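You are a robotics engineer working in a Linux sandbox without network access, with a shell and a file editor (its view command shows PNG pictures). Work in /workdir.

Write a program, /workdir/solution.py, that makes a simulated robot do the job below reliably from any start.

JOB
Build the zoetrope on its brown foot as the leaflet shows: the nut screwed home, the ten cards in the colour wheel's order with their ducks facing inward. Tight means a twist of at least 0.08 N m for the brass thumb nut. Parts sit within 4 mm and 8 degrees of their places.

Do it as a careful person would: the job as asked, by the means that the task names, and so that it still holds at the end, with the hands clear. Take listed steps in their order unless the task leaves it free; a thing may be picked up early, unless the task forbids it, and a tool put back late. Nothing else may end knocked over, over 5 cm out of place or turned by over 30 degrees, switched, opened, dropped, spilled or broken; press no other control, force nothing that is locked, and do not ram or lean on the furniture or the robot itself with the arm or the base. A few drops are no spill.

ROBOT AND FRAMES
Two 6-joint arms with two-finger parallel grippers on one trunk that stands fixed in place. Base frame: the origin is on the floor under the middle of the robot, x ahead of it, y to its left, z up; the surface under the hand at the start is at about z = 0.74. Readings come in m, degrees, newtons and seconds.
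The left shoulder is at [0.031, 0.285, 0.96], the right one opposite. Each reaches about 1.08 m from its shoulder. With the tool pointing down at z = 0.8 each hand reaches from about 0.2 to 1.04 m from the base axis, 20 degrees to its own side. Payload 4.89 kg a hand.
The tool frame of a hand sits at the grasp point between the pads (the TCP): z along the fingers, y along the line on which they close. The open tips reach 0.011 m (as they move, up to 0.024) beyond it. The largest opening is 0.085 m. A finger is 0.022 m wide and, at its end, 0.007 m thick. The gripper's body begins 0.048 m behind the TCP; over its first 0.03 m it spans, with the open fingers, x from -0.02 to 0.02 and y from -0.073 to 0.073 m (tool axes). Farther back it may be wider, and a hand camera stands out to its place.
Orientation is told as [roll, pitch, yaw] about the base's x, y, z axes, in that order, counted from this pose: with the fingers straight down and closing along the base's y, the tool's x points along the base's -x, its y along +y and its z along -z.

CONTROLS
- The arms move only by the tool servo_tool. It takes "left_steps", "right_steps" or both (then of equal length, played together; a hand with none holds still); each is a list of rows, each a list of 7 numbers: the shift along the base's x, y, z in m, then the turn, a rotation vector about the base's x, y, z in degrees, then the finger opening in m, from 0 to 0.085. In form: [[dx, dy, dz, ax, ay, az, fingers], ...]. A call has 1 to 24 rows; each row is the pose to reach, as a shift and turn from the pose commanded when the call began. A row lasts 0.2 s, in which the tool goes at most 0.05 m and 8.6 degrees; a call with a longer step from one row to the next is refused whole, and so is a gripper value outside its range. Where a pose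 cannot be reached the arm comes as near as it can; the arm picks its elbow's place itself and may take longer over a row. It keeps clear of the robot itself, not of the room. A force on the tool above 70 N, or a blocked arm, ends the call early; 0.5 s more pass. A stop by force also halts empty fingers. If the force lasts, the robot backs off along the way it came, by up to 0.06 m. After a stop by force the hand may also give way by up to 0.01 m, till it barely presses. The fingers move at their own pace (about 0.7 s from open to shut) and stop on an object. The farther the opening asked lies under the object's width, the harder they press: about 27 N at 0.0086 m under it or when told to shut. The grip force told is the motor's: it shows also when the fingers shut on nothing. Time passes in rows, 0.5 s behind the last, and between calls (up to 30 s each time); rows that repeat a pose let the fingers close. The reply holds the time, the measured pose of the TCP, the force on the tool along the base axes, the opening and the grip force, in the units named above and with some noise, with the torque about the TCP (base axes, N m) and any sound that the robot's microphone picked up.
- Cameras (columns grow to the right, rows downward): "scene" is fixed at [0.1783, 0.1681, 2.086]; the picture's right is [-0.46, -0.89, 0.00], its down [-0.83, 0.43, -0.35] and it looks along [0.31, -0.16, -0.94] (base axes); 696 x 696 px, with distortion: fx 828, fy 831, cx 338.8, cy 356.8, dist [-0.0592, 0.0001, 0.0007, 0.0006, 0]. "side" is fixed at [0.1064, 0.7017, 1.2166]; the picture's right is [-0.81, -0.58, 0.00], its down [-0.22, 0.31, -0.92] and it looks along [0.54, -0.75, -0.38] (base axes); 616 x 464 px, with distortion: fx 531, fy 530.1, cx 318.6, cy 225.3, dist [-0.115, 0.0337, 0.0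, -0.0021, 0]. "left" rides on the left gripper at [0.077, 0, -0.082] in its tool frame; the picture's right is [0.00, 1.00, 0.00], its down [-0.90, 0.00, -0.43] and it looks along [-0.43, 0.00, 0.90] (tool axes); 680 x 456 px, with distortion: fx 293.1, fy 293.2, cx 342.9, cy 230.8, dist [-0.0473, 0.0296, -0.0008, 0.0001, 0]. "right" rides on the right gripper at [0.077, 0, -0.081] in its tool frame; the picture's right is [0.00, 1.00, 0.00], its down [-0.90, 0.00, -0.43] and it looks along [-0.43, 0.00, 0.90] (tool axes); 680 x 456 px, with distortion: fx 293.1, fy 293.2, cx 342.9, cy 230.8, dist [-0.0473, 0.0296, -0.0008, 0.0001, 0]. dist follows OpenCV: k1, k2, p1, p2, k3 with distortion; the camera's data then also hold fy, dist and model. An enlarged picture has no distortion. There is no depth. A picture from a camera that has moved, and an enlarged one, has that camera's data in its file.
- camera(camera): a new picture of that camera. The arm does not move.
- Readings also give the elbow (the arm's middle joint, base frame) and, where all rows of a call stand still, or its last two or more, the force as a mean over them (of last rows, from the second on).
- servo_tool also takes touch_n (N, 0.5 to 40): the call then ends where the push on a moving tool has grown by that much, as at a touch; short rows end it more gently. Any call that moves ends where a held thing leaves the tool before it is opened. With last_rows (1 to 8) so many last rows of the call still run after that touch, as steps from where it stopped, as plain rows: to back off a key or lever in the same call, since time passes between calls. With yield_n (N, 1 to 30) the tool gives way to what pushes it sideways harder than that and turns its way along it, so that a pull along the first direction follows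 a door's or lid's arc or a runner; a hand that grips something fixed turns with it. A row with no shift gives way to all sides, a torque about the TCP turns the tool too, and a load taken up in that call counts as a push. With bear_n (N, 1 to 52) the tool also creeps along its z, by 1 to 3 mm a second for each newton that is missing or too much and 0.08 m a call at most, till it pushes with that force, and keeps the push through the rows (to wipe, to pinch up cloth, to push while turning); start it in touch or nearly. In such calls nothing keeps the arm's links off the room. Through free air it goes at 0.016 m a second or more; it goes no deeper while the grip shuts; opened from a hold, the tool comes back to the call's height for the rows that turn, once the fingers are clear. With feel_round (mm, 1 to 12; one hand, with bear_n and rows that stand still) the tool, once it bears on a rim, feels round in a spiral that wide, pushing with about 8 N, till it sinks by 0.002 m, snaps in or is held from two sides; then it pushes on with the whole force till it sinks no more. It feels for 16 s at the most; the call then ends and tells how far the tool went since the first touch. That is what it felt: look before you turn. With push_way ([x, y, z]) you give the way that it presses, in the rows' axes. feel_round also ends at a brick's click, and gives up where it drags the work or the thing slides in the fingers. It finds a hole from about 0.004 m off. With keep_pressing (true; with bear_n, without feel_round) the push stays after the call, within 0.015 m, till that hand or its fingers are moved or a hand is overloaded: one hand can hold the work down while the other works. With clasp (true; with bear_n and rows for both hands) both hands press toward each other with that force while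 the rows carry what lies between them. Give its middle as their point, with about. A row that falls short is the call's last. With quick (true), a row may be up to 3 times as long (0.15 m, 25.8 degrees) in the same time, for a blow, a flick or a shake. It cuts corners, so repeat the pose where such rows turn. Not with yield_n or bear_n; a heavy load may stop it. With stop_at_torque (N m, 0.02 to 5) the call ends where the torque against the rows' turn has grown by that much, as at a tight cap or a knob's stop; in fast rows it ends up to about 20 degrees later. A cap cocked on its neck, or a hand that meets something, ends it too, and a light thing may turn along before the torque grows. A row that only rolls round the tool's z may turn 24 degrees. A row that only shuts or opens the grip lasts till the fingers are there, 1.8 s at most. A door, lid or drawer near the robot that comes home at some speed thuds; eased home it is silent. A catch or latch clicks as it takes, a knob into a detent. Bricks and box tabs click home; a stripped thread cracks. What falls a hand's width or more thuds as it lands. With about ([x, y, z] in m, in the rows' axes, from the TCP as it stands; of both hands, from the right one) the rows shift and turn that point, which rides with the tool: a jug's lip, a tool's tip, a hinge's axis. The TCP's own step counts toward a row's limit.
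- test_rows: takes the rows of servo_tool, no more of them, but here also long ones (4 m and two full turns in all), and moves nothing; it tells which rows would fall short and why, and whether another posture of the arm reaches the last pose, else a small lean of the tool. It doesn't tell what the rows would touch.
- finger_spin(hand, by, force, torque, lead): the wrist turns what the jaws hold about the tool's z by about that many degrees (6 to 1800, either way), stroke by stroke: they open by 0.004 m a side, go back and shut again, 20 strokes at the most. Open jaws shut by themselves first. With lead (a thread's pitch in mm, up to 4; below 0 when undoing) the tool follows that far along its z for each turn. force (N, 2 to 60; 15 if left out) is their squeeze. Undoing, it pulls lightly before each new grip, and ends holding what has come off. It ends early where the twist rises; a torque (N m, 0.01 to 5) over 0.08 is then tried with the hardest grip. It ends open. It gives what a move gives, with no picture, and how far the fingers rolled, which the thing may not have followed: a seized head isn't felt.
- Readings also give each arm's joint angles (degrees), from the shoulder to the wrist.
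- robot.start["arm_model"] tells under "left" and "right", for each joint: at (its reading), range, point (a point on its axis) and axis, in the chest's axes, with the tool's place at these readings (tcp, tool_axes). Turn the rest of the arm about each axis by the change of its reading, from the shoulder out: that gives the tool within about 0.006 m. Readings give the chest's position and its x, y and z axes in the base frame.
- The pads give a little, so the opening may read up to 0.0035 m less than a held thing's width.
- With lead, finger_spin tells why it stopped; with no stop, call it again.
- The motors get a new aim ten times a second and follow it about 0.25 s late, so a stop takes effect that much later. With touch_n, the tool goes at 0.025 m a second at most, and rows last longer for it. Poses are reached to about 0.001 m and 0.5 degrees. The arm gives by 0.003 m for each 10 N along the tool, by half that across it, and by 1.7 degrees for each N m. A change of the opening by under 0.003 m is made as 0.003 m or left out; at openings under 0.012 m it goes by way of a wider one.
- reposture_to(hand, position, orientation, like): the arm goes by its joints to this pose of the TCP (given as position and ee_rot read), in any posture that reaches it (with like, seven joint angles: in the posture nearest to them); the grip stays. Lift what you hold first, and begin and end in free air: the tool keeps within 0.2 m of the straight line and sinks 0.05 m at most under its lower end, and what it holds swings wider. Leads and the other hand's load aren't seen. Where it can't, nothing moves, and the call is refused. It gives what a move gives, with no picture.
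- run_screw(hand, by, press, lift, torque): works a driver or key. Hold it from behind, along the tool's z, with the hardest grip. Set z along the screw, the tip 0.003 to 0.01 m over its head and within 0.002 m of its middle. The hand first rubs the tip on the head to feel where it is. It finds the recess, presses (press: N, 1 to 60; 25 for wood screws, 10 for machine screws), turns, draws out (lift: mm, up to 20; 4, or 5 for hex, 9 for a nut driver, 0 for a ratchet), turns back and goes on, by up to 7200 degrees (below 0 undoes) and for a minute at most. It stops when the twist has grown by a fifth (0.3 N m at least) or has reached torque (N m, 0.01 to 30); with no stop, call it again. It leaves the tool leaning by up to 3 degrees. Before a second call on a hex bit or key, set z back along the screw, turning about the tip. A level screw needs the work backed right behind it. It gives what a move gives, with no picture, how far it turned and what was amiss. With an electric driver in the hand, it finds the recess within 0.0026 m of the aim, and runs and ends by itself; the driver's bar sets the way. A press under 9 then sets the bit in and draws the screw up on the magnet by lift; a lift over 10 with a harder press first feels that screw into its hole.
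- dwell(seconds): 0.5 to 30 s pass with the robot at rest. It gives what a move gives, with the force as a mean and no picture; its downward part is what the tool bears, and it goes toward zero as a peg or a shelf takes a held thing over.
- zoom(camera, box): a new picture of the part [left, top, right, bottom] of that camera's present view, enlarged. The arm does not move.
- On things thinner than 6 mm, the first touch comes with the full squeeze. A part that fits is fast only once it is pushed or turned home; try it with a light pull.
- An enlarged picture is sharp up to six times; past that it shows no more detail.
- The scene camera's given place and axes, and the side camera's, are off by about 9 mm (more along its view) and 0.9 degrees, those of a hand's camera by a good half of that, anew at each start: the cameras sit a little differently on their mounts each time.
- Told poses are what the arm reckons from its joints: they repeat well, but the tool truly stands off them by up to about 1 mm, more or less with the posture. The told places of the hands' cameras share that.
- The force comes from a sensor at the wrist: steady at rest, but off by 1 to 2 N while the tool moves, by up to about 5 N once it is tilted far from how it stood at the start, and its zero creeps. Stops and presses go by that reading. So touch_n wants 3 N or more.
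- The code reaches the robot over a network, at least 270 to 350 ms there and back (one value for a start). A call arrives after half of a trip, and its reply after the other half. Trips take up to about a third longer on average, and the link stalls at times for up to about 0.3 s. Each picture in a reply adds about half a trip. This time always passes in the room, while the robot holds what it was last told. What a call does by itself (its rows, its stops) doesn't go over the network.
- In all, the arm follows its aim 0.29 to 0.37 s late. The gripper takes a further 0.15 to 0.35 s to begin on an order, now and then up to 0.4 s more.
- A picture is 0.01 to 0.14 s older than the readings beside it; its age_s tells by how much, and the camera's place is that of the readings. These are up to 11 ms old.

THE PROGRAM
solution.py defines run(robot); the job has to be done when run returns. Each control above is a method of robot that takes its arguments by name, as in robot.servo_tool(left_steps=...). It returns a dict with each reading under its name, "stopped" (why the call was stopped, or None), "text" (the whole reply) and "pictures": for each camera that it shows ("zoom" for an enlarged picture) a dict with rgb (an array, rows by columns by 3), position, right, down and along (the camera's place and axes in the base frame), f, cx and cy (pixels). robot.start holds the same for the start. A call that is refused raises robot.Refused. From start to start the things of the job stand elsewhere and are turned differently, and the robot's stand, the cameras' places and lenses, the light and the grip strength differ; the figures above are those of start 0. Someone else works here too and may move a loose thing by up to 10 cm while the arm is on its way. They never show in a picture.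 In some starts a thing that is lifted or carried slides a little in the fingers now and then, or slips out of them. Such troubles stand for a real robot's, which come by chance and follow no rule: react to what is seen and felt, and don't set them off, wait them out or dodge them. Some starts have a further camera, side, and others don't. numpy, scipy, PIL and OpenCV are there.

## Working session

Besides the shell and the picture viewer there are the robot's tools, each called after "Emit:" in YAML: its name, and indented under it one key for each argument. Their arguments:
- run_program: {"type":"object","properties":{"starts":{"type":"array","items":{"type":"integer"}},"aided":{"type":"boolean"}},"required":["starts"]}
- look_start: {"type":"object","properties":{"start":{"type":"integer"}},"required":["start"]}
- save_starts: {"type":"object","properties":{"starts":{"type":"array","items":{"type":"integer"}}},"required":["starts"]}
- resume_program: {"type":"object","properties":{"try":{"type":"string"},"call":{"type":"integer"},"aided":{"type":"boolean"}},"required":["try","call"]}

Start 0 reads:
time_s: 0.0
left_position: [0.5309, 0.1809, 1.0178]
left_ee_rot: [-0.1, -0.1, 0.0]
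left_wrist_force: [0.0, 0.0, 0.0]
left_ft_torque: [0.0, 0.0, 0.0]
left_grip_width: 0.0852
left_finger_force: 0.0
left_joint angles: [12.2, 5.2, 0.0, 103.2, 108.5, 89.9, 12.2]
left_elbow: [0.0961, 0.4049, 1.383]
right_position: [0.5638, -0.3379, 1.049]
right_ee_rot: [0.1, 0.0, -0.1]
right_wrist_force: [0.0, 0.0, 0.0]
right_ft_torque: [0.0, 0.0, 0.0]
right_grip_width: 0.0852
right_finger_force: 0.0
right_joint angles: [-6.0, 1.6, 0.0, 102.3, 103.9, 89.9, -5.9]
right_elbow: [0.0729, -0.4139, 1.385]
chest position: [-0.0001, 0.0001, 0.9601]
chest axes: [[1.0, 0.0004, 0.0], [-0.0004, 1.0, 0.0], [0.0, 0.0, 1.0]]
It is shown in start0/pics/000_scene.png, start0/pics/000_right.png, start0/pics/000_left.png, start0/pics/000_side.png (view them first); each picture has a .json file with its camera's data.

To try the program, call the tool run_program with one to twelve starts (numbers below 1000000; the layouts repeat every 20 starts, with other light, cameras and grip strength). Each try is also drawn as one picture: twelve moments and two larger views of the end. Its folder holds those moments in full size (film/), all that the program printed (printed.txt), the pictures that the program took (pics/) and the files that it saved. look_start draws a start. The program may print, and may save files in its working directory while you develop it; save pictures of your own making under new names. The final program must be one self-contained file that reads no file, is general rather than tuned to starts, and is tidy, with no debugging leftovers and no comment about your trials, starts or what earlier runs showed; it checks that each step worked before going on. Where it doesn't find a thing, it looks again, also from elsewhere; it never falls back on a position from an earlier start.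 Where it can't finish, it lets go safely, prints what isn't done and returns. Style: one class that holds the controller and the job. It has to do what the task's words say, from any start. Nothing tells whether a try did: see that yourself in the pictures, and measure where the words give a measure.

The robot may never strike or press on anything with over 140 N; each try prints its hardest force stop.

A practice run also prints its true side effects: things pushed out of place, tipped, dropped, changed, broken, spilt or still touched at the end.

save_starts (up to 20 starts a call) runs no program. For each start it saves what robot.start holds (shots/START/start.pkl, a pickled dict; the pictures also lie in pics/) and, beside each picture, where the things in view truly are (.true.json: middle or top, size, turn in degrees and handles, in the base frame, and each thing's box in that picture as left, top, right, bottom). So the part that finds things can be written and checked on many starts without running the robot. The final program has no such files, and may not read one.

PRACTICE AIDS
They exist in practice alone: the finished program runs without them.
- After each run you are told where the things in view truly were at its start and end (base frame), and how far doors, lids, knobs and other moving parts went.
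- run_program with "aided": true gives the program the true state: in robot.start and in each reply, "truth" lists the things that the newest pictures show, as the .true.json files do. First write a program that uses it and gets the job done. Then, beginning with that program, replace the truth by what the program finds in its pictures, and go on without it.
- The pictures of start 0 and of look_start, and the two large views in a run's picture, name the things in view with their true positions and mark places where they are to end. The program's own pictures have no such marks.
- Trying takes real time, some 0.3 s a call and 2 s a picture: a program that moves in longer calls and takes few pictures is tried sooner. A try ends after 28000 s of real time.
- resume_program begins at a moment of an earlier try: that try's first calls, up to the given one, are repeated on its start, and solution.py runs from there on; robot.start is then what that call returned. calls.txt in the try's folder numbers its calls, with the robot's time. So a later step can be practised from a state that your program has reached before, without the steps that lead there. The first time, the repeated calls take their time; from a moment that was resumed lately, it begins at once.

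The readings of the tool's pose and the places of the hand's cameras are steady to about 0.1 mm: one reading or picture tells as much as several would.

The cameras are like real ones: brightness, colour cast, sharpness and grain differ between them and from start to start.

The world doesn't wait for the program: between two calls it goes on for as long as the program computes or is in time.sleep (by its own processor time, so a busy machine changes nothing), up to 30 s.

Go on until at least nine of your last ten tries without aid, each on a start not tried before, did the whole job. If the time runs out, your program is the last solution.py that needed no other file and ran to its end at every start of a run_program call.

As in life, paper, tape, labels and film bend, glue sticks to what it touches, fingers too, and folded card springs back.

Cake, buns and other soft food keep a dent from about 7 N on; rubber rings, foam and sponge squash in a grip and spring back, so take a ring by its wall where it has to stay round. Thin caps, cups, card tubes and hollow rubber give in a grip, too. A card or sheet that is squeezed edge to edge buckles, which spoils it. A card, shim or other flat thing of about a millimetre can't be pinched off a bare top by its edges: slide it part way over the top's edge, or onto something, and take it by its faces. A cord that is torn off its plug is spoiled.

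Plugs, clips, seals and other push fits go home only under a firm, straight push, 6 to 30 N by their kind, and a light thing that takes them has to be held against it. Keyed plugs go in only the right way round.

```bash
cd /workdir; ls -laR . | head -100; cat start0/pics/*.json; nproc; free -g; python3 -c "import cv2, numpy, scipy; print(cv2.__version__, numpy.__version__, scipy.__version__)"; pip list 2>/dev/null
```

```text
.:
total 16
drwxr-xr-x  4 agent agent 4096 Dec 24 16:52 .
drwxr-xr-x 22 root  root  4096 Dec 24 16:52 ..
drwxr-xr-x  2 agent agent 4096 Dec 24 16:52 pics
drwxr-xr-x  3 agent agent 4096 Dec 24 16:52 start0

./pics:
total 8
drwxr-xr-x 2 agent agent 4096 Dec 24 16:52 .
drwxr-xr-x 4 agent agent 4096 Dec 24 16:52 ..

./start0:
total 12
drwxr-xr-x 3 agent agent 4096 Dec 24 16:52 .
drwxr-xr-x 4 agent agent 4096 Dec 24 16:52 ..
drwxr-xr-x 2 agent agent 4096 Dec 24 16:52 pics

./start0/pics:
total 1972
drwxr-xr-x 2 agent agent   4096 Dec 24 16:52 .
drwxr-xr-x 3 agent agent   4096 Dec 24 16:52 ..
-rw-r--r-- 1 agent agent    273 Jan  1  1970 000_left.json
-rw-r--r-- 1 agent agent 440566 Jan  1  1970 000_left.png
-rw-r--r-- 1 agent agent    276 Jan  1  1970 000_right.json
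-rw-r--r-- 1 agent agent 367911 Jan  1  1970 000_right.png
-rw-r--r-- 1 agent agent    273 Jan  1  1970 000_scene.json
-rw-r--r-- 1 agent agent 766160 Jan  1  1970 000_scene.png
-rw-r--r-- 1 agent agent    273 Jan  1  1970 000_side.json
-rw-r--r-- 1 agent agent 412451 Jan  1  1970 000_side.png
{"position": [0.4541, 0.1812, 1.0999], "right": [0.0001, 1.0, -0.0025], "down": [0.9014, 0.0009, 0.433], "along": [0.433, -0.0022, -0.9014], "f": 293.1, "cx": 342.9, "cy": 230.8, "fy": 293.2, "dist": [-0.0473, 0.0296, -0.0008, 0.0001, 0], "model": "radial", "age_s": 0.094}{"position": [0.4862, -0.3378, 1.1299], "right": [0.0024, 1.0, 0.0003], "down": [0.9016, -0.0023, 0.4325], "along": [0.4325, -0.0007, -0.9016], "f": 293.1, "cx": 342.9, "cy": 230.8, "fy": 293.2, "dist": [-0.0473, 0.0296, -0.0008, 0.0001, 0], "model": "radial", "age_s": 0.111}{"position": [0.1783, 0.1681, 2.086], "right": [-0.4618, -0.887, 0.0], "down": [-0.8309, 0.4326, -0.3501], "along": [0.3105, -0.1617, -0.9367], "f": 828.0, "cx": 338.8, "cy": 356.8, "fy": 831.0, "dist": [-0.0592, 0.0001, 0.0007, 0.0006, 0], "model": "radial", "age_s": 0.1}{"position": [0.1064, 0.7017, 1.2166], "right": [-0.8135, -0.5816, 0.0], "down": [-0.2235, 0.3126, -0.9232], "along": [0.5369, -0.751, -0.3843], "f": 531.0, "cx": 318.6, "cy": 225.3, "fy": 530.1, "dist": [-0.115, 0.0337, 0.0, -0.0021, 0], "model": "radial", "age_s": 0.108}2
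               total        used        free      shared  buff/cache   available
Mem:               3           0           3           0           0           3
Swap:              0           0           0
4.12.0 2.3.5 1.16.1
```

View /workdir/start0/pics/000_scene.png

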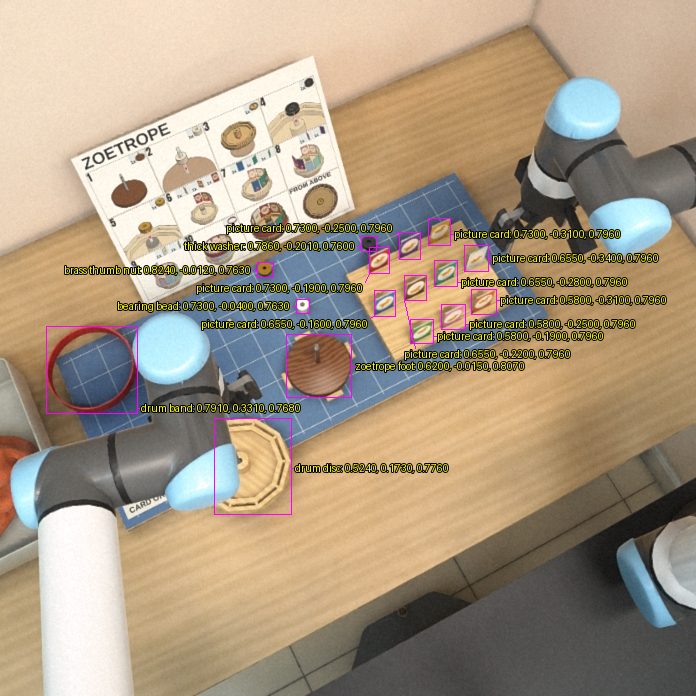

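View /workdir/start0/pics/000_right.png

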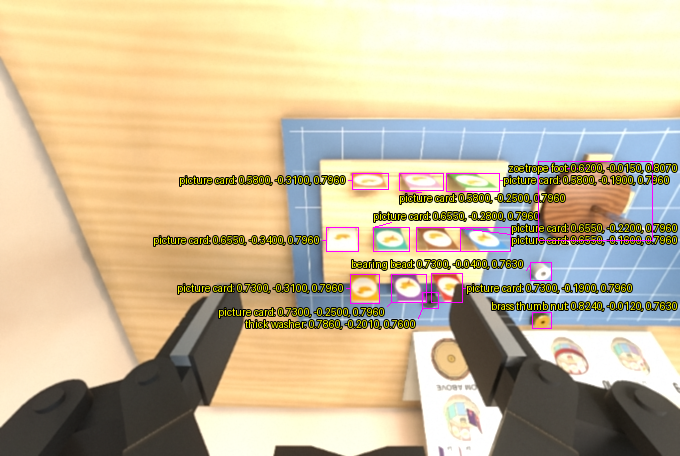

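View /workdir/start0/pics/000_left.png

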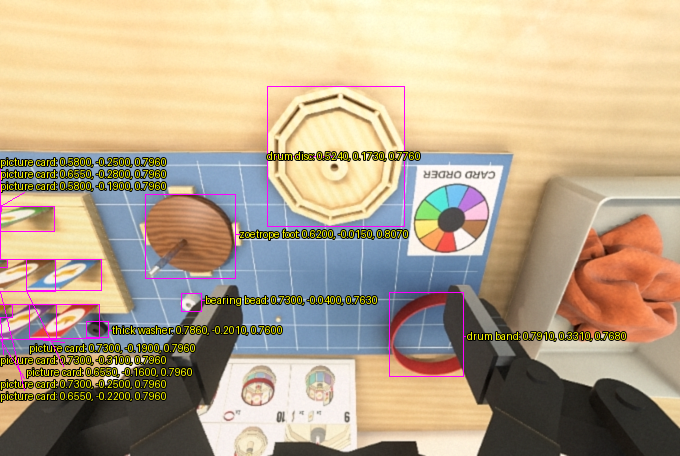

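View /workdir/start0/pics/000_side.png

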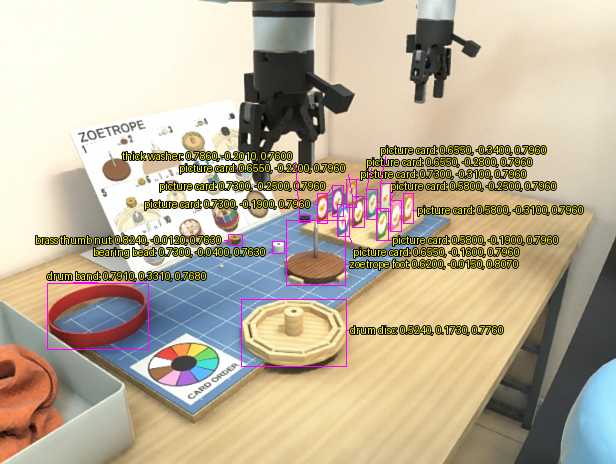

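Emit:
save_starts:
  starts: [0,1,2,3,4,5,6,7,8,9,10,11,12,13,14,15,16,17,18,19]

```text
shots/0: start.pkl, pics/000_scene.true.json, pics/000_right.true.json, pics/000_left.true.json, pics/000_side.true.json
shots/1: start.pkl, pics/000_scene.true.json, pics/000_right.true.json, pics/000_left.true.json, pics/000_side.true.json
shots/2: start.pkl, pics/000_scene.true.json, pics/000_right.true.json, pics/000_left.true.json, pics/000_side.true.json
shots/3: start.pkl, pics/000_scene.true.json, pics/000_right.true.json, pics/000_left.true.json, pics/000_side.true.json
shots/4: start.pkl, pics/000_scene.true.json, pics/000_right.true.json, pics/000_left.true.json, pics/000_side.true.json
shots/5: start.pkl, pics/000_scene.true.json, pics/000_right.true.json, pics/000_left.true.json, pics/000_side.true.json
shots/6: start.pkl, pics/000_scene.true.json, pics/000_right.true.json, pics/000_left.true.json, pics/000_side.true.json
shots/7: start.pkl, pics/000_scene.true.json, pics/000_right.true.json, pics/000_left.true.json, pics/000_side.true.json
shots/8: start.pkl, pics/000_scene.true.json, pics/000_right.true.json, pics/000_left.true.json, pics/000_side.true.json
shots/9: start.pkl, pics/000_scene.true.json, pics/000_right.true.json, pics/000_left.true.json, pics/000_side.true.json
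shots/10: start.pkl, pics/000_scene.true.json, pics/000_right.true.json, pics/000_left.true.json, pics/000_side.true.json
shots/11: start.pkl, pics/000_scene.true.json, pics/000_right.true.json, pics/000_left.true.json, pics/000_side.true.json
shots/12: start.pkl, pics/000_scene.true.json, pics/000_right.true.json, pics/000_left.true.json, pics/000_side.true.json
shots/13: start.pkl, pics/000_scene.true.json, pics/000_right.true.json, pics/000_left.true.json, pics/000_side.true.json
shots/14: start.pkl, pics/000_scene.true.json, pics/000_right.true.json, pics/000_left.true.json, pics/000_side.true.json
shots/15: start.pkl, pics/000_scene.true.json, pics/000_right.true.json, pics/000_left.true.json, pics/000_side.true.json
shots/16: start.pkl, pics/000_scene.true.json, pics/000_right.true.json, pics/000_left.true.json, pics/000_side.true.json
shots/17: start.pkl, pics/000_scene.true.json, pics/000_right.true.json, pics/000_left.true.json, pics/000_side.true.json
shots/18: start.pkl, pics/000_scene.true.json, pics/000_right.true.json, pics/000_left.true.json, pics/000_side.true.json
shots/19: start.pkl, pics/000_scene.true.json, pics/000_right.true.json, pics/000_left.true.json, pics/000_side.true.json
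```

```bash
cd /workdir; ls shots shots/0 shots/0/pics; cat shots/0/pics/*scene*.true.json | head -150
```

```text
shots:
0
1
10
11
12
13
14
15
16
17
18
19
2
3
4
5
6
7
8
9

shots/0:
pics
start.pkl

shots/0/pics:
000_left.json
000_left.png
000_left.true.json
000_right.json
000_right.png
000_right.true.json
000_scene.json
000_scene.png
000_scene.true.json
000_side.json
000_side.png
000_side.true.json
{"time_s": 0.0, "things": [{"name": "bearing bead", "centre": [0.73, -0.04, 0.763], "size": [0.022, 0.022, 0.014], "yaw": -109.0, "tilt": 0, "foot_top_z": [0.756, 0.77], "box": [296, 299, 309, 313]}, {"name": "drum disc", "centre": [0.524, 0.173, 0.776], "size": [0.158, 0.158, 0.04], "yaw": 31.0, "tilt": 0, "foot_top_z": [0.756, 0.796], "box": [214, 418, 291, 514]}, {"name": "picture card", "centre": [0.73, -0.19, 0.796], "size": [0.036, 0.002, 0.072], "yaw": -90.0, "tilt": 0, "foot_top_z": [0.76, 0.832], "box": [369, 247, 389, 273]}, {"name": "picture card", "centre": [0.58, -0.31, 0.796], "size": [0.036, 0.002, 0.072], "yaw": -90.0, "tilt": 0, "foot_top_z": [0.76, 0.832], "box": [471, 289, 496, 314]}, {"name": "picture card", "centre": [0.73, -0.31, 0.796], "size": [0.036, 0.002, 0.072], "yaw": -90.0, "tilt": 0, "foot_top_z": [0.76, 0.832], "box": [428, 218, 450, 245]}, {"name": "picture card", "centre": [0.58, -0.19, 0.796], "size": [0.036, 0.002, 0.072], "yaw": -90.0, "tilt": 0, "foot_top_z": [0.76, 0.832], "box": [410, 319, 433, 343]}, {"name": "picture card", "centre": [0.655, -0.28, 0.796], "size": [0.036, 0.002, 0.072], "yaw": -90.0, "tilt": 0, "foot_top_z": [0.76, 0.832], "box": [434, 260, 457, 286]}, {"name": "picture card", "centre": [0.655, -0.16, 0.796], "size": [0.036, 0.002, 0.072], "yaw": -90.0, "tilt": 0, "foot_top_z": [0.76, 0.832], "box": [374, 290, 395, 316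]}, {"name": "picture card", "centre": [0.73, -0.25, 0.796], "size": [0.036, 0.002, 0.072], "yaw": -90.0, "tilt": 0, "foot_top_z": [0.76, 0.832], "box": [399, 232, 420, 259]}, {"name": "picture card", "centre": [0.58, -0.25, 0.796], "size": [0.036, 0.002, 0.072], "yaw": -90.0, "tilt": 0, "foot_top_z": [0.76, 0.832], "box": [441, 304, 465, 329]}, {"name": "picture card", "centre": [0.655, -0.22, 0.796], "size": [0.036, 0.002, 0.072], "yaw": -90.0, "tilt": 0, "foot_top_z": [0.76, 0.832], "box": [404, 275, 426, 300]}, {"name": "picture card", "centre": [0.655, -0.34, 0.796], "size": [0.036, 0.002, 0.072], "yaw": -90.0, "tilt": 0, "foot_top_z": [0.76, 0.832], "box": [464, 245, 488, 271]}, {"name": "drum band", "centre": [0.791, 0.331, 0.768], "size": [0.15, 0.15, 0.024], "yaw": -8.0, "tilt": 0, "foot_top_z": [0.756, 0.78], "box": [46, 326, 137, 413]}, {"name": "thick washer", "centre": [0.786, -0.201, 0.76], "size": [0.026, 0.026, 0.008], "yaw": -75.0, "tilt": 0, "foot_top_z": [0.756, 0.764], "box": [361, 236, 376, 251]}, {"name": "brass thumb nut", "centre": [0.824, -0.012, 0.763], "size": [0.026, 0.026, 0.014], "yaw": -144.0, "tilt": 0, "foot_top_z": [0.756, 0.77], "box": [257, 262, 273, 277]}, {"name": "zoetrope foot", "centre": [0.62, -0.015, 0.807], "size": [0.11, 0.11, 0.101], "yaw": -90.0, "tilt": 0, "foot_top_z": [0.756, 0.857], "box": [286, 334, 351, 397]}]}
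```

```bash
cd /workdir; mkdir -p dev; cat > dev/sheet.py <<'E'
import pickle, json, cv2, numpy as np
for cam in ['scene','side']:
  for g in range(0,20,6):
    ims=[]
    for s in range(g,min(g+6,20)):
        im=cv2.imread(f'shots/{s}/pics/000_{cam}.png')
        cv2.putText(im,str(s),(10,30),0,1,(0,0,255),2)
        ims.append(im)
    while len(ims)<6: ims.append(ims[0]*0)
    cv2.imwrite(f'dev/{cam}_{g}.jpg',np.vstack([np.hstack(ims[:3]),np.hstack(ims[3:])]))
st=pickle.load(open('shots/0/start.pkl','rb'))
for k,v in st.items():
    if k!='pictures': print(k,v)
print({k:(v if k!='rgb' else v.shape) for k,v in st['pictures']['left'].items()})
for s in range(20):
    t=json.load(open(f'shots/{s}/pics/000_scene.true.json'))['things']
    st=pickle.load(open(f'shots/{s}/start.pkl','rb'))
    print(s, st['left_position'],st['right_position'], st['pictures']['scene']['position'], list(st['pictures']))
    cs=np.array([x['centre'] for x in t if x['name']=='picture card'])
    print('   cards',len(cs),cs.mean(0).round(3),set(x['yaw'] for x in t if x['name']=='picture card'))
    print('   ',[(x['name'].split()[-1],x['centre'],x['yaw']) for x in t if x['name']!='picture card'])
E
python3 dev/sheet.py
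```

```text
stopped None
text time_s: 0.0
left_position: [0.5309, 0.1809, 1.0178]
left_ee_rot: [-0.1, -0.1, 0.0]
left_wrist_force: [0.0, 0.0, 0.0]
left_ft_torque: [0.0, 0.0, 0.0]
left_grip_width: 0.0852
left_finger_force: 0.0
left_joint angles: [12.2, 5.2, 0.0, 103.2, 108.5, 89.9, 12.2]
left_elbow: [0.0961, 0.4049, 1.383]
right_position: [0.5638, -0.3379, 1.049]
right_ee_rot: [0.1, 0.0, -0.1]
right_wrist_force: [0.0, 0.0, 0.0]
right_ft_torque: [0.0, 0.0, 0.0]
right_grip_width: 0.0852
right_finger_force: 0.0
right_joint angles: [-6.0, 1.6, 0.0, 102.3, 103.9, 89.9, -5.9]
right_elbow: [0.0729, -0.4139, 1.385]
chest position: [-0.0001, 0.0001, 0.9601]
chest axes: [[1.0, 0.0004, 0.0], [-0.0004, 1.0, 0.0], [0.0, 0.0, 1.0]]
time_s 0.0
left_position [0.5309, 0.1809, 1.0178]
left_ee_rot [-0.1, -0.1, 0.0]
left_wrist_force [0.0, 0.0, 0.0]
left_ft_torque [0.0, 0.0, 0.0]
left_grip_width 0.0852
left_finger_force 0.0
left_joint angles [12.2, 5.2, 0.0, 103.2, 108.5, 89.9, 12.2]
left_elbow [0.0961, 0.4049, 1.383]
right_position [0.5638, -0.3379, 1.049]
right_ee_rot [0.1, 0.0, -0.1]
right_wrist_force [0.0, 0.0, 0.0]
right_ft_torque [0.0, 0.0, 0.0]
right_grip_width 0.0852
right_finger_force 0.0
right_joint angles [-6.0, 1.6, 0.0, 102.3, 103.9, 89.9, -5.9]
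right_elbow [0.0729, -0.4139, 1.385]
chest position [-0.0001, 0.0001, 0.9601]
chest axes [[1.0, 0.0004, 0.0], [-0.0004, 1.0, 0.0], [0.0, 0.0, 1.0]]
arm_model {'left': {'at': [12.23, 5.22, 0.0, 103.16, 108.49, 89.94, 12.23], 'range': [[-170.0, 170.0], [-95.0, 112.0], [0.0, 0.0], [2.0, 164.0], [-66.0, 273.0], [-170.0, 170.0], [-175.0, 175.0]], 'point': [[0.06, 0.42, 0.0], [0.0308, 0.2851, 0.0], [0.0308, 0.2851, 0.0], [0.0963, 0.405, 0.4232], [0.4599, 0.3262, 0.2997], [0.433, 0.2021, 0.2997], [0.5309, 0.1807, 0.1998]], 'axis': [[0.0, 0.0, -1.0], [0.2118, 0.9773, 0.0], [0.0, 0.0, 0.0], [0.2118, 0.9773, 0.0], [-0.2118, -0.9773, 0.0], [0.9773, -0.2118, 0.0019], [-0.0017, 0.0014, 1.0]], 'slides': [False, False, False, False, False, False, False], 'tcp': [0.5311, 0.1805, 0.0578], 'tool_axes': [[-1.0, -0.0001, -0.0017], [-0.0001, 1.0, -0.0014], [0.0017, -0.0014, -1.0]]}, 'right': {'at': [-6.02, 1.57, 0.0, 102.3, 103.92, 89.94, -5.87], 'range': [[-170.0, 170.0], [-95.0, 112.0], [0.0, 0.0], [2.0, 164.0], [-66.0, 273.0], [-170.0, 170.0], [-175.0, 175.0]], 'point': [[0.06, -0.42, 0.0], [0.0745, -0.2828, 0.0], [0.0745, -0.2828, 0.0], [0.0723, -0.4143, 0.4248], [0.4508, -0.4542, 0.3308], [0.4641, -0.3279, 0.3308], [0.5637, -0.3382, 0.2309]], 'axis': [[0.0, 0.0, 1.0], [0.1048, 0.9945, 0.0], [0.0, 0.0, 0.0], [0.1048, 0.9945, 0.0], [-0.1048, -0.9945, 0.0], [-0.9945, 0.1048, -0.0007], [0.0008, 0.001, -1.0]], 'slides': [False, False, False, False, False, False, False], 'tcp': [0.5638, -0.3381, 0.0888], 'tool_axes': [[-1.0, 0.0025, -0.0008], [0.0025, 1.0, 0.001], [0.0008, 0.001, -1.0]]}}
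{'position': array([0.4541, 0.1812, 1.0999]), 'right': array([ 1.0e-04,  1.0e+00, -2.5e-03]), 'down': array([9.014e-01, 9.000e-04, 4.330e-01]), 'along': array([ 0.433 , -0.0022, -0.9014]), 'f': 293.1, 'cx': 342.9, 'cy': 230.8, 'fy': 293.2, 'dist': array([-0.0473,  0.0296, -0.0008,  0.0001,  0.    ]), 'model': 'radial', 'age_s': 0.094, 'rgb': (456, 680, 3)}
0 [0.5309, 0.1809, 1.0178] [0.5638, -0.3379, 1.049] [0.1783 0.1681 2.086 ] ['scene', 'right', 'left', 'side']
   cards 10 [ 0.655 -0.25   0.796] {-90.0}
    [('bead', [0.73, -0.04, 0.763], -109.0), ('disc', [0.524, 0.173, 0.776], 31.0), ('band', [0.791, 0.331, 0.768], -8.0), ('washer', [0.786, -0.201, 0.76], -75.0), ('nut', [0.824, -0.012, 0.763], -144.0), ('foot', [0.62, -0.015, 0.807], -90.0)]
1 [0.5291, 0.1853, 1.0174] [0.6312, -0.2698, 1.0888] [ 0.3118 -0.0695  1.7468] ['scene', 'right', 'left', 'side']
   cards 10 [ 0.655 -0.2    0.796] {-90.0}
    [('bead', [0.838, 0.204, 0.763], 125.0), ('disc', [0.565, 0.216, 0.776], -74.0), ('band', [0.817, 0.346, 0.768], 2.0), ('washer', [0.81, 0.063, 0.76], 99.0), ('nut', [0.831, 0.142, 0.763], -67.0), ('foot', [0.62, 0.035, 0.807], -90.0)]
2 [0.6423, 0.3174, 1.0991] [0.5773, -0.221, 1.0681] [0.4525 0.0388 1.8041] ['scene', 'right', 'left', 'side']
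   cards 10 [ 0.655 -0.2    0.796] {-90.0}
    [('bead', [0.659, 0.122, 0.763], 154.0), ('disc', [0.61, 0.23, 0.776], -90.0), ('band', [0.83, 0.372, 0.766], -90.0), ('washer', [0.821, 0.045, 0.76], -31.0), ('nut', [0.824, -0.095, 0.763], 81.0), ('foot', [0.62, 0.035, 0.807], -90.0)]
3 [0.5392, 0.1534, 1.0477] [0.6214, -0.2918, 1.0074] [0.5294 0.1895 1.807 ] ['scene', 'right', 'left', 'side']
   cards 10 [ 0.755 -0.25   0.796] {-90.0}
    [('bead', [0.911, 0.109, 0.763], -45.0), ('disc', [0.71, 0.18, 0.776], -90.0), ('band', [0.958, 0.313, 0.766], -32.0), ('washer', [0.881, -0.217, 0.76], 27.0), ('nut', [0.841, 0.06, 0.763], 72.0), ('foot', [0.72, -0.015, 0.807], -90.0)]
4 [0.6236, 0.3311, 1.0518] [0.5747, -0.1825, 1.0307] [ 0.5412 -0.0121  1.7922] ['scene', 'right', 'left', 'side']
   cards 10 [ 0.755 -0.15   0.796] {-90.0}
    [('bead', [0.869, 0.232, 0.763], 66.0), ('disc', [0.667, 0.287, 0.776], 12.0), ('band', [0.891, 0.417, 0.768], 103.0), ('washer', [0.933, -0.035, 0.76], -44.0), ('nut', [0.927, 0.159, 0.763], -84.0), ('foot', [0.72, 0.085, 0.807], -90.0)]
5 [0.5577, 0.0496, 1.0672] [0.4592, -0.3753, 1.0649] [ 0.8352 -0.2033  1.8274] ['scene', 'right', 'left', 'side']
   cards 10 [ 0.755 -0.35   0.796] {-90.0}
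    [('bead', [0.838, -0.018, 0.763], -64.0), ('disc', [0.677, 0.066, 0.776], 99.0), ('band', [0.928, 0.227, 0.765], 142.0), ('washer', [0.923, 0.0, 0.76], -156.0), ('nut', [0.931, -0.084, 0.763], -41.0), ('foot', [0.72, -0.115, 0.807], -90.0)]
6 [0.5588, 0.0427, 1.064] [0.5345, -0.4105, 1.0398] [ 0.4523 -0.0945  1.7673] ['scene', 'right', 'left', 'side']
   cards 10 [ 0.705 -0.3    0.796] {-90.0}
    [('bead', [0.721, -0.15, 0.763], 157.0), ('disc', [0.577, 0.109, 0.776], 85.0), ('band', [0.81, 0.235, 0.768], -90.0), ('washer', [0.83, -0.177, 0.76], -102.0), ('nut', [0.843, 0.07, 0.763], -139.0), ('foot', [0.67, -0.065, 0.807], -90.0)]
7 [0.6926, 0.2959, 1.0357] [0.6211, -0.3638, 1.095] [ 0.5407 -0.1173  2.1639] ['scene', 'right', 'left', 'side']
   cards 10 [ 0.605 -0.2    0.796] {-90.0}
    [('bead', [0.692, 0.1, 0.763], -4.0), ('disc', [0.522, 0.244, 0.776], 101.0), ('band', [0.776, 0.368, 0.767], -136.0), ('washer', [0.66, -0.028, 0.76], 3.0), ('nut', [0.676, 0.182, 0.763], -80.0), ('foot', [0.57, 0.035, 0.807], -90.0)]
8 [0.5085, 0.2369, 1.0719] [0.5128, -0.2255, 1.1043] [0.4429 0.0982 1.7802] ['scene', 'right', 'left', 'side']
   cards 10 [ 0.655 -0.2    0.796] {-90.0}
    [('bead', [0.698, 0.154, 0.763], -46.0), ('disc', [0.504, 0.213, 0.774], 117.0), ('band', [0.76, 0.335, 0.768], -90.0), ('washer', [0.817, -0.033, 0.76], 36.0), ('nut', [0.71, 0.226, 0.763], 162.0), ('foot', [0.62, 0.035, 0.807], -90.0)]
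9 [0.5508, 0.1062, 1.0228] [0.487, -0.277, 1.1057] [ 0.4998 -0.1011  1.7859] ['scene', 'right', 'left', 'side']
   cards 10 [ 0.655 -0.3    0.796] {-90.0}
    [('bead', [0.717, 0.013, 0.763], -43.0), ('disc', [0.61, 0.13, 0.776], -90.0), ('band', [0.76, 0.235, 0.768], -90.0), ('washer', [0.798, -0.178, 0.76], 175.0), ('nut', [0.8, 0.091, 0.763], -24.0), ('foot', [0.62, -0.065, 0.807], -90.0)]
10 [0.6246, 0.0997, 1.0407] [0.6409, -0.3403, 1.0712] [ 0.3744 -0.027   2.122 ] ['scene', 'right', 'left', 'side']
   cards 10 [ 0.755 -0.3    0.796] {-90.0}
    [('bead', [0.925, 0.077, 0.763], 65.0), ('disc', [0.654, 0.111, 0.776], 156.0), ('band', [0.9, 0.256, 0.768], -13.0), ('washer', [0.935, -0.242, 0.76], -62.0), ('nut', [0.934, 0.012, 0.763], -85.0), ('foot', [0.72, -0.065, 0.807], -90.0)]
11 [0.5422, 0.1423, 1.0455] [0.5942, -0.3025, 1.0821] [ 0.5248 -0.1387  1.7885] ['scene', 'right', 'left', 'side']
   cards 10 [ 0.755 -0.25   0.796] {-90.0}
    [('bead', [0.86, -0.144, 0.763], 127.0), ('disc', [0.664, 0.172, 0.776], -175.0), ('band', [0.928, 0.309, 0.768], 170.0), ('washer', [0.836, 0.002, 0.76], -112.0), ('nut', [0.907, -0.224, 0.763], -112.0), ('foot', [0.72, -0.015, 0.807], -90.0)]
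12 [0.5976, 0.1259, 1.0471] [0.652, -0.3813, 1.0025] [ 0.4296 -0.2957  1.7364] ['scene', 'right', 'left', 'side']
   cards 10 [ 0.655 -0.2    0.796] {-90.0}
    [('bead', [0.842, -0.056, 0.763], 94.0), ('disc', [0.556, 0.232, 0.776], 73.0), ('band', [0.76, 0.335, 0.768], -90.0), ('washer', [0.731, -0.035, 0.76], 173.0), ('nut', [0.721, 0.164, 0.763], 37.0), ('foot', [0.62, 0.035, 0.807], -90.0)]
13 [0.6137, 0.1373, 1.0261] [0.649, -0.4063, 1.0485] [ 0.361  -0.2511  1.7447] ['scene', 'right', 'left', 'side']
   cards 10 [ 0.655 -0.25   0.796] {-90.0}
    [('bead', [0.711, -0.1, 0.763], -124.0), ('disc', [0.54, 0.179, 0.776], 106.0), ('band', [0.831, 0.292, 0.768], -92.0), ('washer', [0.836, 0.112, 0.76], -178.0), ('nut', [0.772, -0.134, 0.763], 30.0), ('foot', [0.62, -0.015, 0.807], -90.0)]
14 [0.5506, 0.1001, 1.0818] [0.5744, -0.4174, 1.0705] [ 0.3623 -0.1106  1.7998] ['scene', 'right', 'left', 'side']
   cards 10 [ 0.605 -0.25   0.796] {-90.0}
    [('bead', [0.679, -0.046, 0.763], 43.0), ('disc', [0.505, 0.194, 0.776], -122.0), ('band', [0.765, 0.328, 0.766], -60.0), ('washer', [0.663, 0.074, 0.76], 68.0), ('nut', [0.765, -0.227, 0.763], 83.0), ('foot', [0.57, -0.015, 0.807], -90.0)]
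15 [0.5443, 0.1343, 1.0601] [0.6259, -0.4357, 1.0904] [ 0.4325 -0.0541  1.8111] ['scene', 'right', 'left', 'side']
   cards 10 [ 0.655 -0.25   0.796] {-90.0}
    [('bead', [0.815, -0.215, 0.763], -109.0), ('disc', [0.61, 0.18, 0.776], -90.0), ('band', [0.853, 0.311, 0.767], 107.0), ('washer', [0.665, -0.099, 0.76], 5.0), ('nut', [0.8, 0.173, 0.763], 49.0), ('foot', [0.62, -0.015, 0.807], -90.0)]
16 [0.6374, 0.188, 1.0474] [0.4814, -0.3976, 1.077] [ 0.4577 -0.0755  1.8097] ['scene', 'right', 'left', 'side']
   cards 10 [ 0.655 -0.3    0.796] {-90.0}
    [('bead', [0.837, -0.064, 0.763], 9.0), ('disc', [0.51, 0.131, 0.775], -62.0), ('band', [0.787, 0.268, 0.768], 51.0), ('washer', [0.744, -0.141, 0.76], 110.0), ('nut', [0.822, 0.058, 0.763], 46.0), ('foot', [0.62, -0.065, 0.807], -90.0)]
17 [0.5471, 0.1224, 1.0031] [0.5075, -0.2381, 1.0991] [ 0.4961 -0.054   1.7807] ['scene', 'right', 'left', 'side']
   cards 10 [ 0.705 -0.25   0.796] {-90.0}
    [('bead', [0.755, -0.01, 0.763], -90.0), ('disc', [0.66, 0.18, 0.776], -90.0), ('band', [0.81, 0.285, 0.768], -90.0), ('washer', [0.862, -0.102, 0.76], 136.0), ('nut', [0.882, -0.161, 0.763], -160.0), ('foot', [0.67, -0.015, 0.807], -90.0)]
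18 [0.5928, 0.1606, 1.0281] [0.6751, -0.3614, 1.0902] [0.4059 0.1118 2.12  ] ['scene', 'right', 'left', 'side']
   cards 10 [ 0.805 -0.3    0.796] {-90.0}
    [('bead', [0.951, 0.074, 0.763], -139.0), ('disc', [0.657, 0.133, 0.775], -98.0), ('band', [0.98, 0.261, 0.768], 65.0), ('washer', [0.9, 0.081, 0.76], 89.0), ('nut', [0.915, -0.14, 0.763], 139.0), ('foot', [0.77, -0.065, 0.807], -90.0)]
19 [0.5506, 0.106, 1.0983] [0.6148, -0.3638, 1.0059] [ 0.6525 -0.1872  1.8197] ['scene', 'right', 'left', 'side']
   cards 10 [ 0.705 -0.3    0.796] {-90.0}
    [('bead', [0.836, 0.054, 0.763], -143.0), ('disc', [0.605, 0.126, 0.776], -42.0), ('band', [0.9, 0.261, 0.767], -101.0), ('washer', [0.865, -0.088, 0.76], 144.0), ('nut', [0.78, -0.142, 0.763], 0.0), ('board', [0.73, -0.065, 0.756], -90.0)]
```

View /workdir/dev/scene_0.jpg

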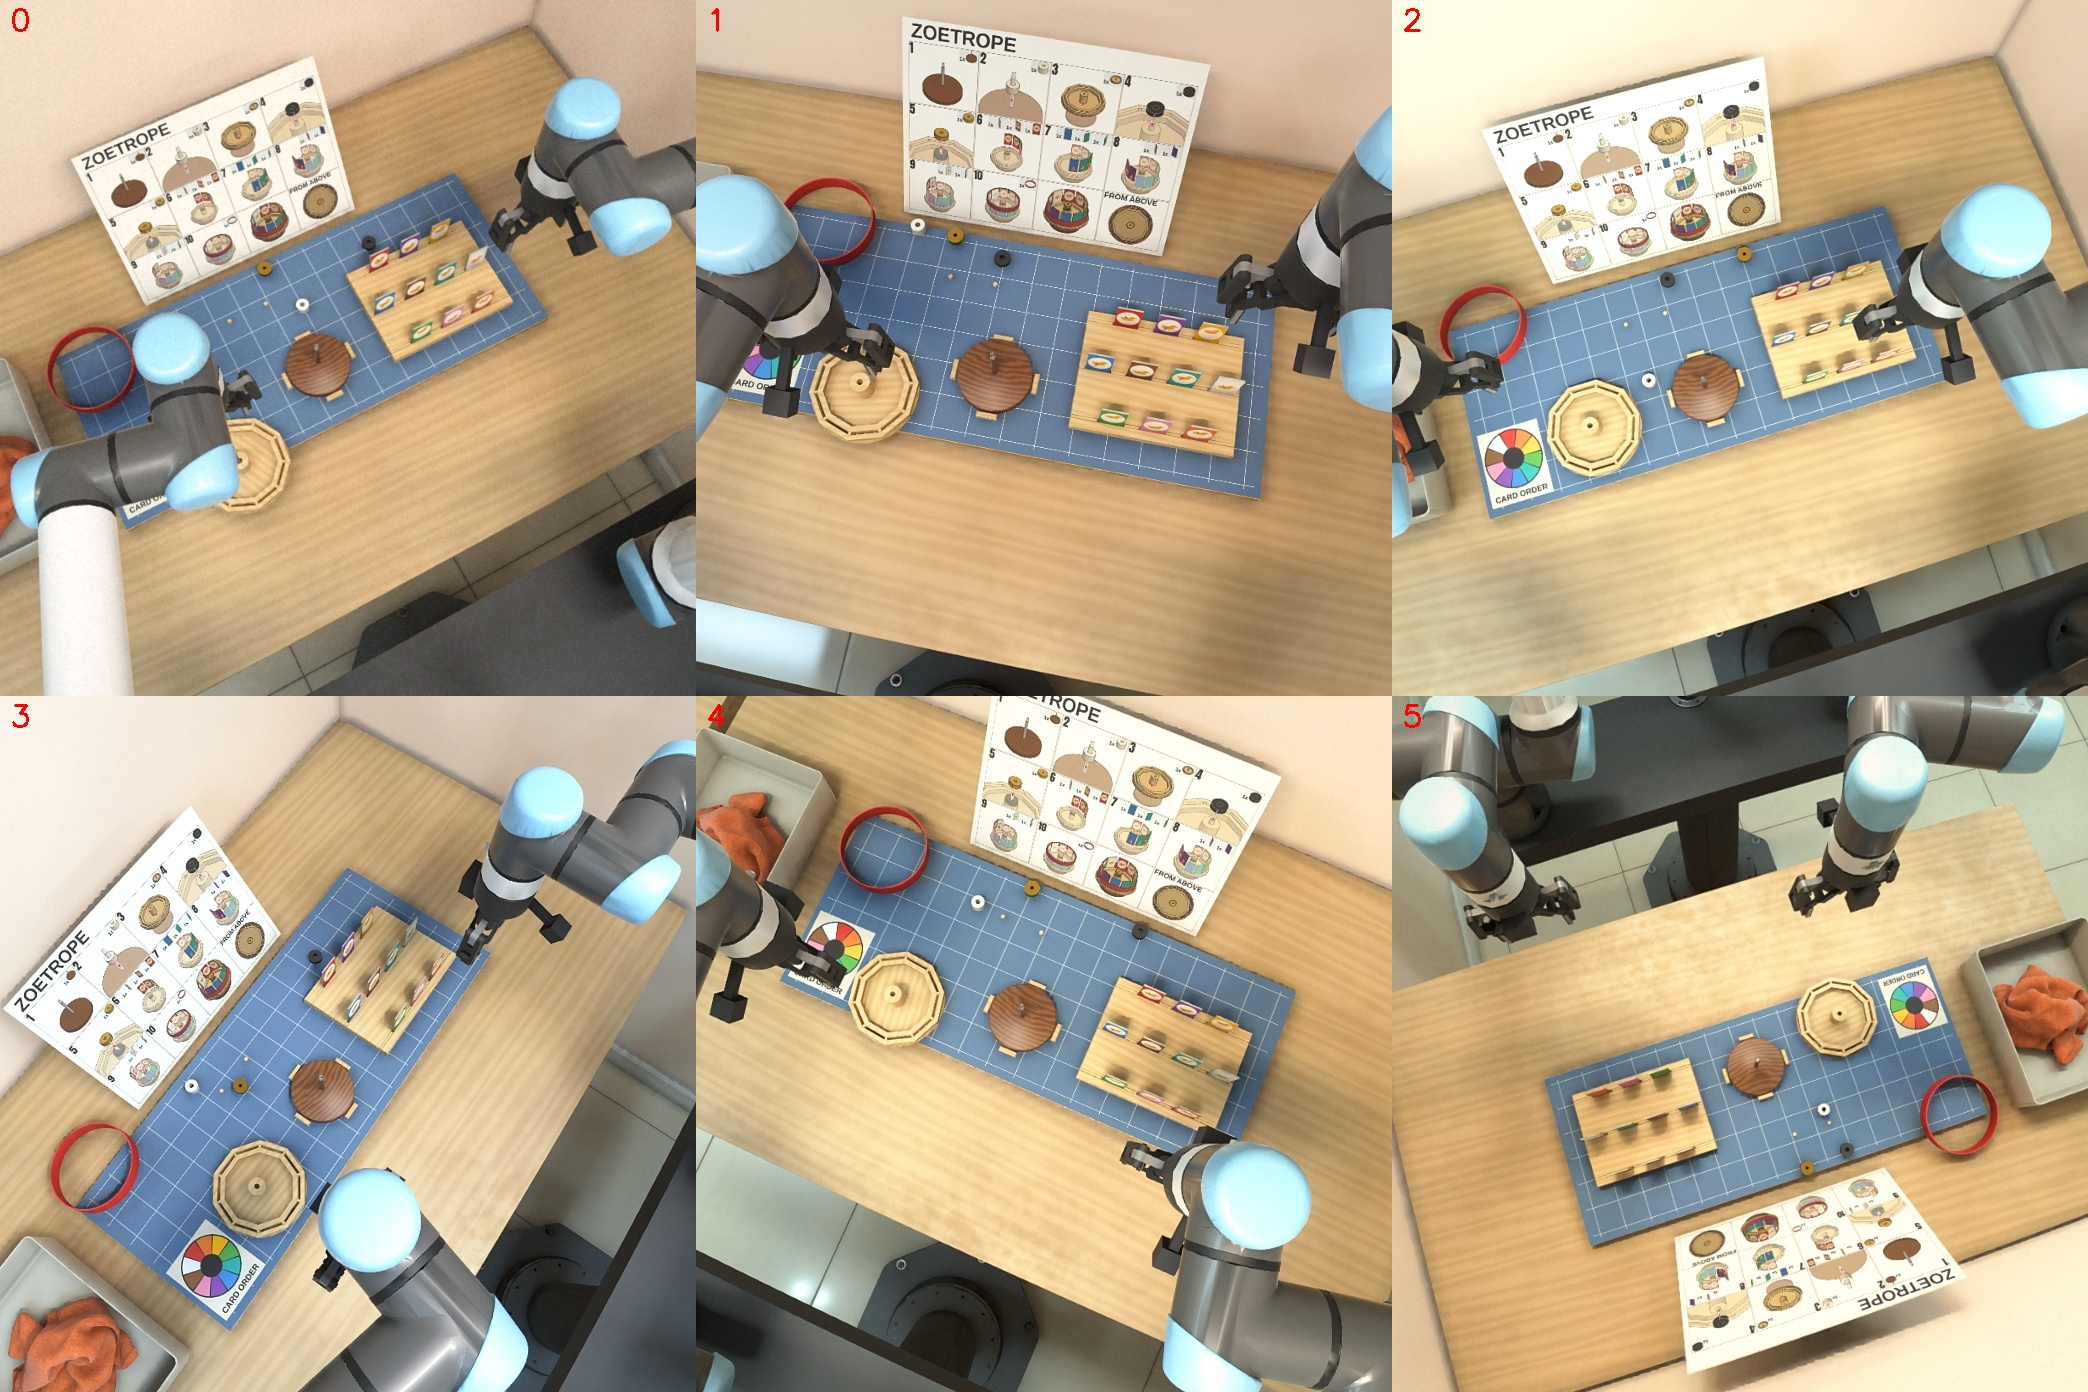

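View /workdir/dev/scene_6.jpg

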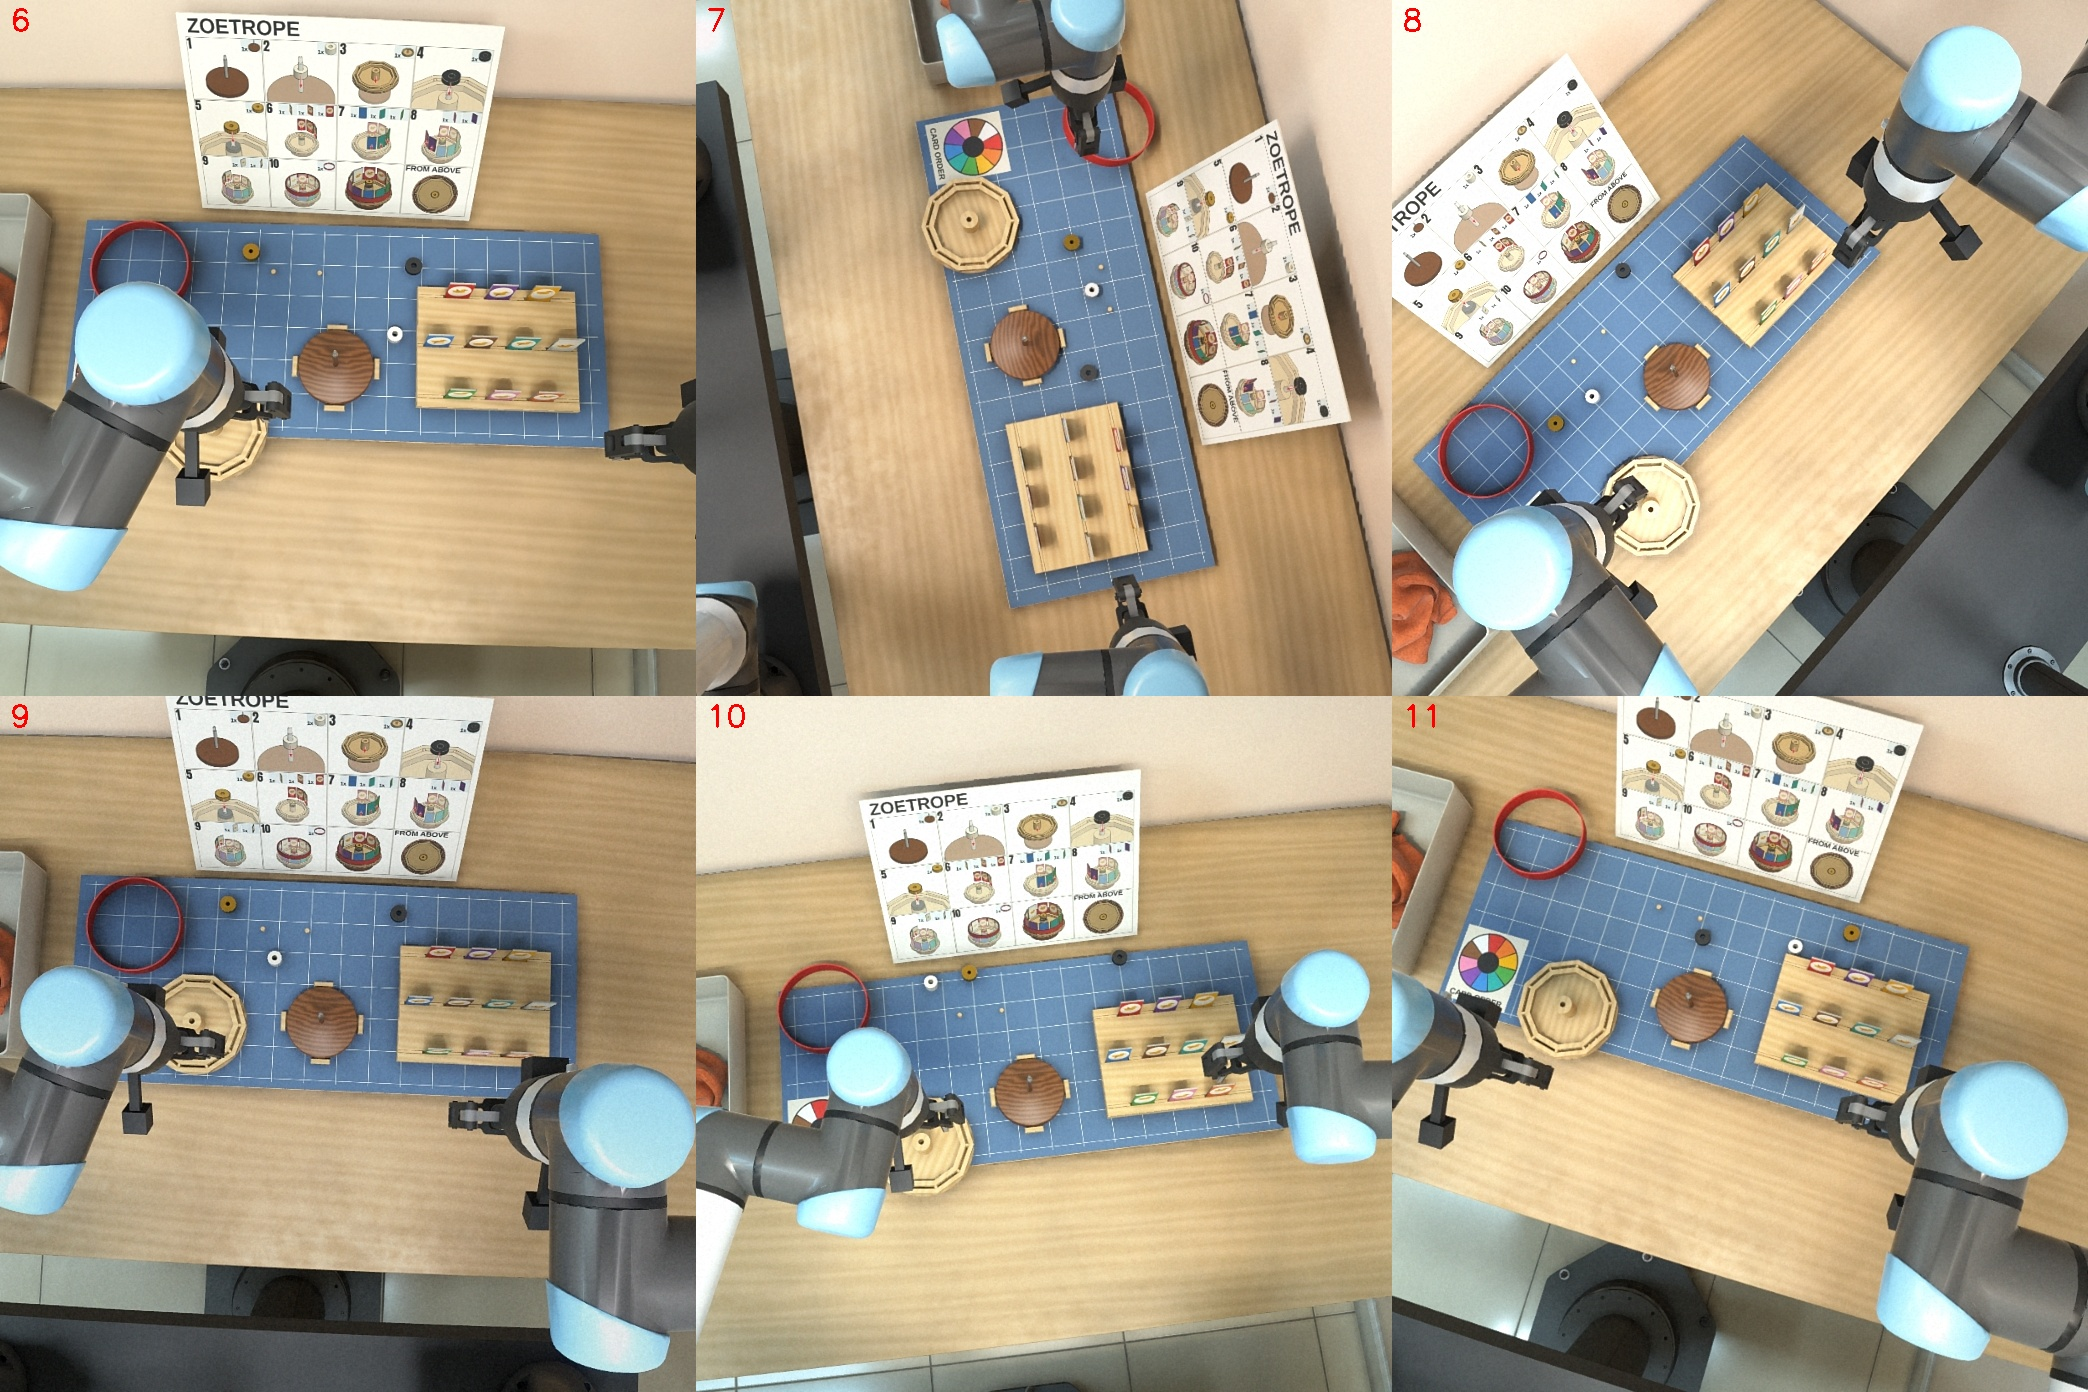

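```bash
cd /workdir; cat > solution.py <<'E'
import numpy as np
def run(robot):
    robot.zoom(camera='scene', box=[60,50,370,320])
    robot.zoom(camera='scene', box=[70,100,230,260])
    robot.zoom(camera='scene', box=[200,50,360,210])
    robot.zoom(camera='scene', box=[100,170,260,330])
    robot.zoom(camera='scene', box=[210,120,370,280])
    robot.zoom(camera='side', box=[60,90,200,220])
    robot.zoom(camera='side', box=[220,220,370,370])
    robot.zoom(camera='side', box=[300,160,440,280])
    r=robot.zoom(camera='left', box=[260,80,420,240])
    print(r['text'])
    print({k:(v if k!='rgb' else v.shape) for k,v in r['pictures']['zoom'].items()})
    r=robot.servo_tool(left_steps=[[0,0,0.01,0,0,0,0.085]])
    print(r['text']); print(r.keys(), r['pictures'].keys())
    print(dir(robot))
E
cat shots/19/pics/000_left.true.json | tr '}' '\n' | grep -v card
```

```text
{"time_s": 0.0, "things": [{"name": "bearing bead", "centre": [0.836, 0.054, 0.763], "size": [0.022, 0.022, 0.014], "yaw": -143.0, "tilt": 0, "foot_top_z": [0.756, 0.77], "box": [307, 306, 320, 321]
, {"name": "drum disc", "centre": [0.605, 0.126, 0.776], "size": [0.158, 0.158, 0.04], "yaw": -42.0, "tilt": 0, "foot_top_z": [0.756, 0.796], "box": [301, 131, 411, 239]
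, {"name": "drum band", "centre": [0.9, 0.261, 0.767], "size": [0.15, 0.15, 0.024], "yaw": -101.0, "tilt": 12, "foot_top_z": [0.737, 0.797], "box": [385, 310, 456, 367]
, {"name": "thick washer", "centre": [0.865, -0.088, 0.76], "size": [0.026, 0.026, 0.008], "yaw": 144.0, "tilt": 0, "foot_top_z": [0.756, 0.764], "box": [231, 318, 246, 331]
, {"name": "brass thumb nut", "centre": [0.78, -0.142, 0.763], "size": [0.026, 0.026, 0.014], "yaw": 0.0, "tilt": 0, "foot_top_z": [0.756, 0.77], "box": [190, 281, 207, 294]
, {"name": "zoetrope board", "centre": [0.73, -0.065, 0.756], "size": [0.8, 0.33, 0.032], "yaw": -90.0, "tilt": 0, "foot_top_z": [0.74, 0.772], "box": [-7, 157, 501, 336]
]
```

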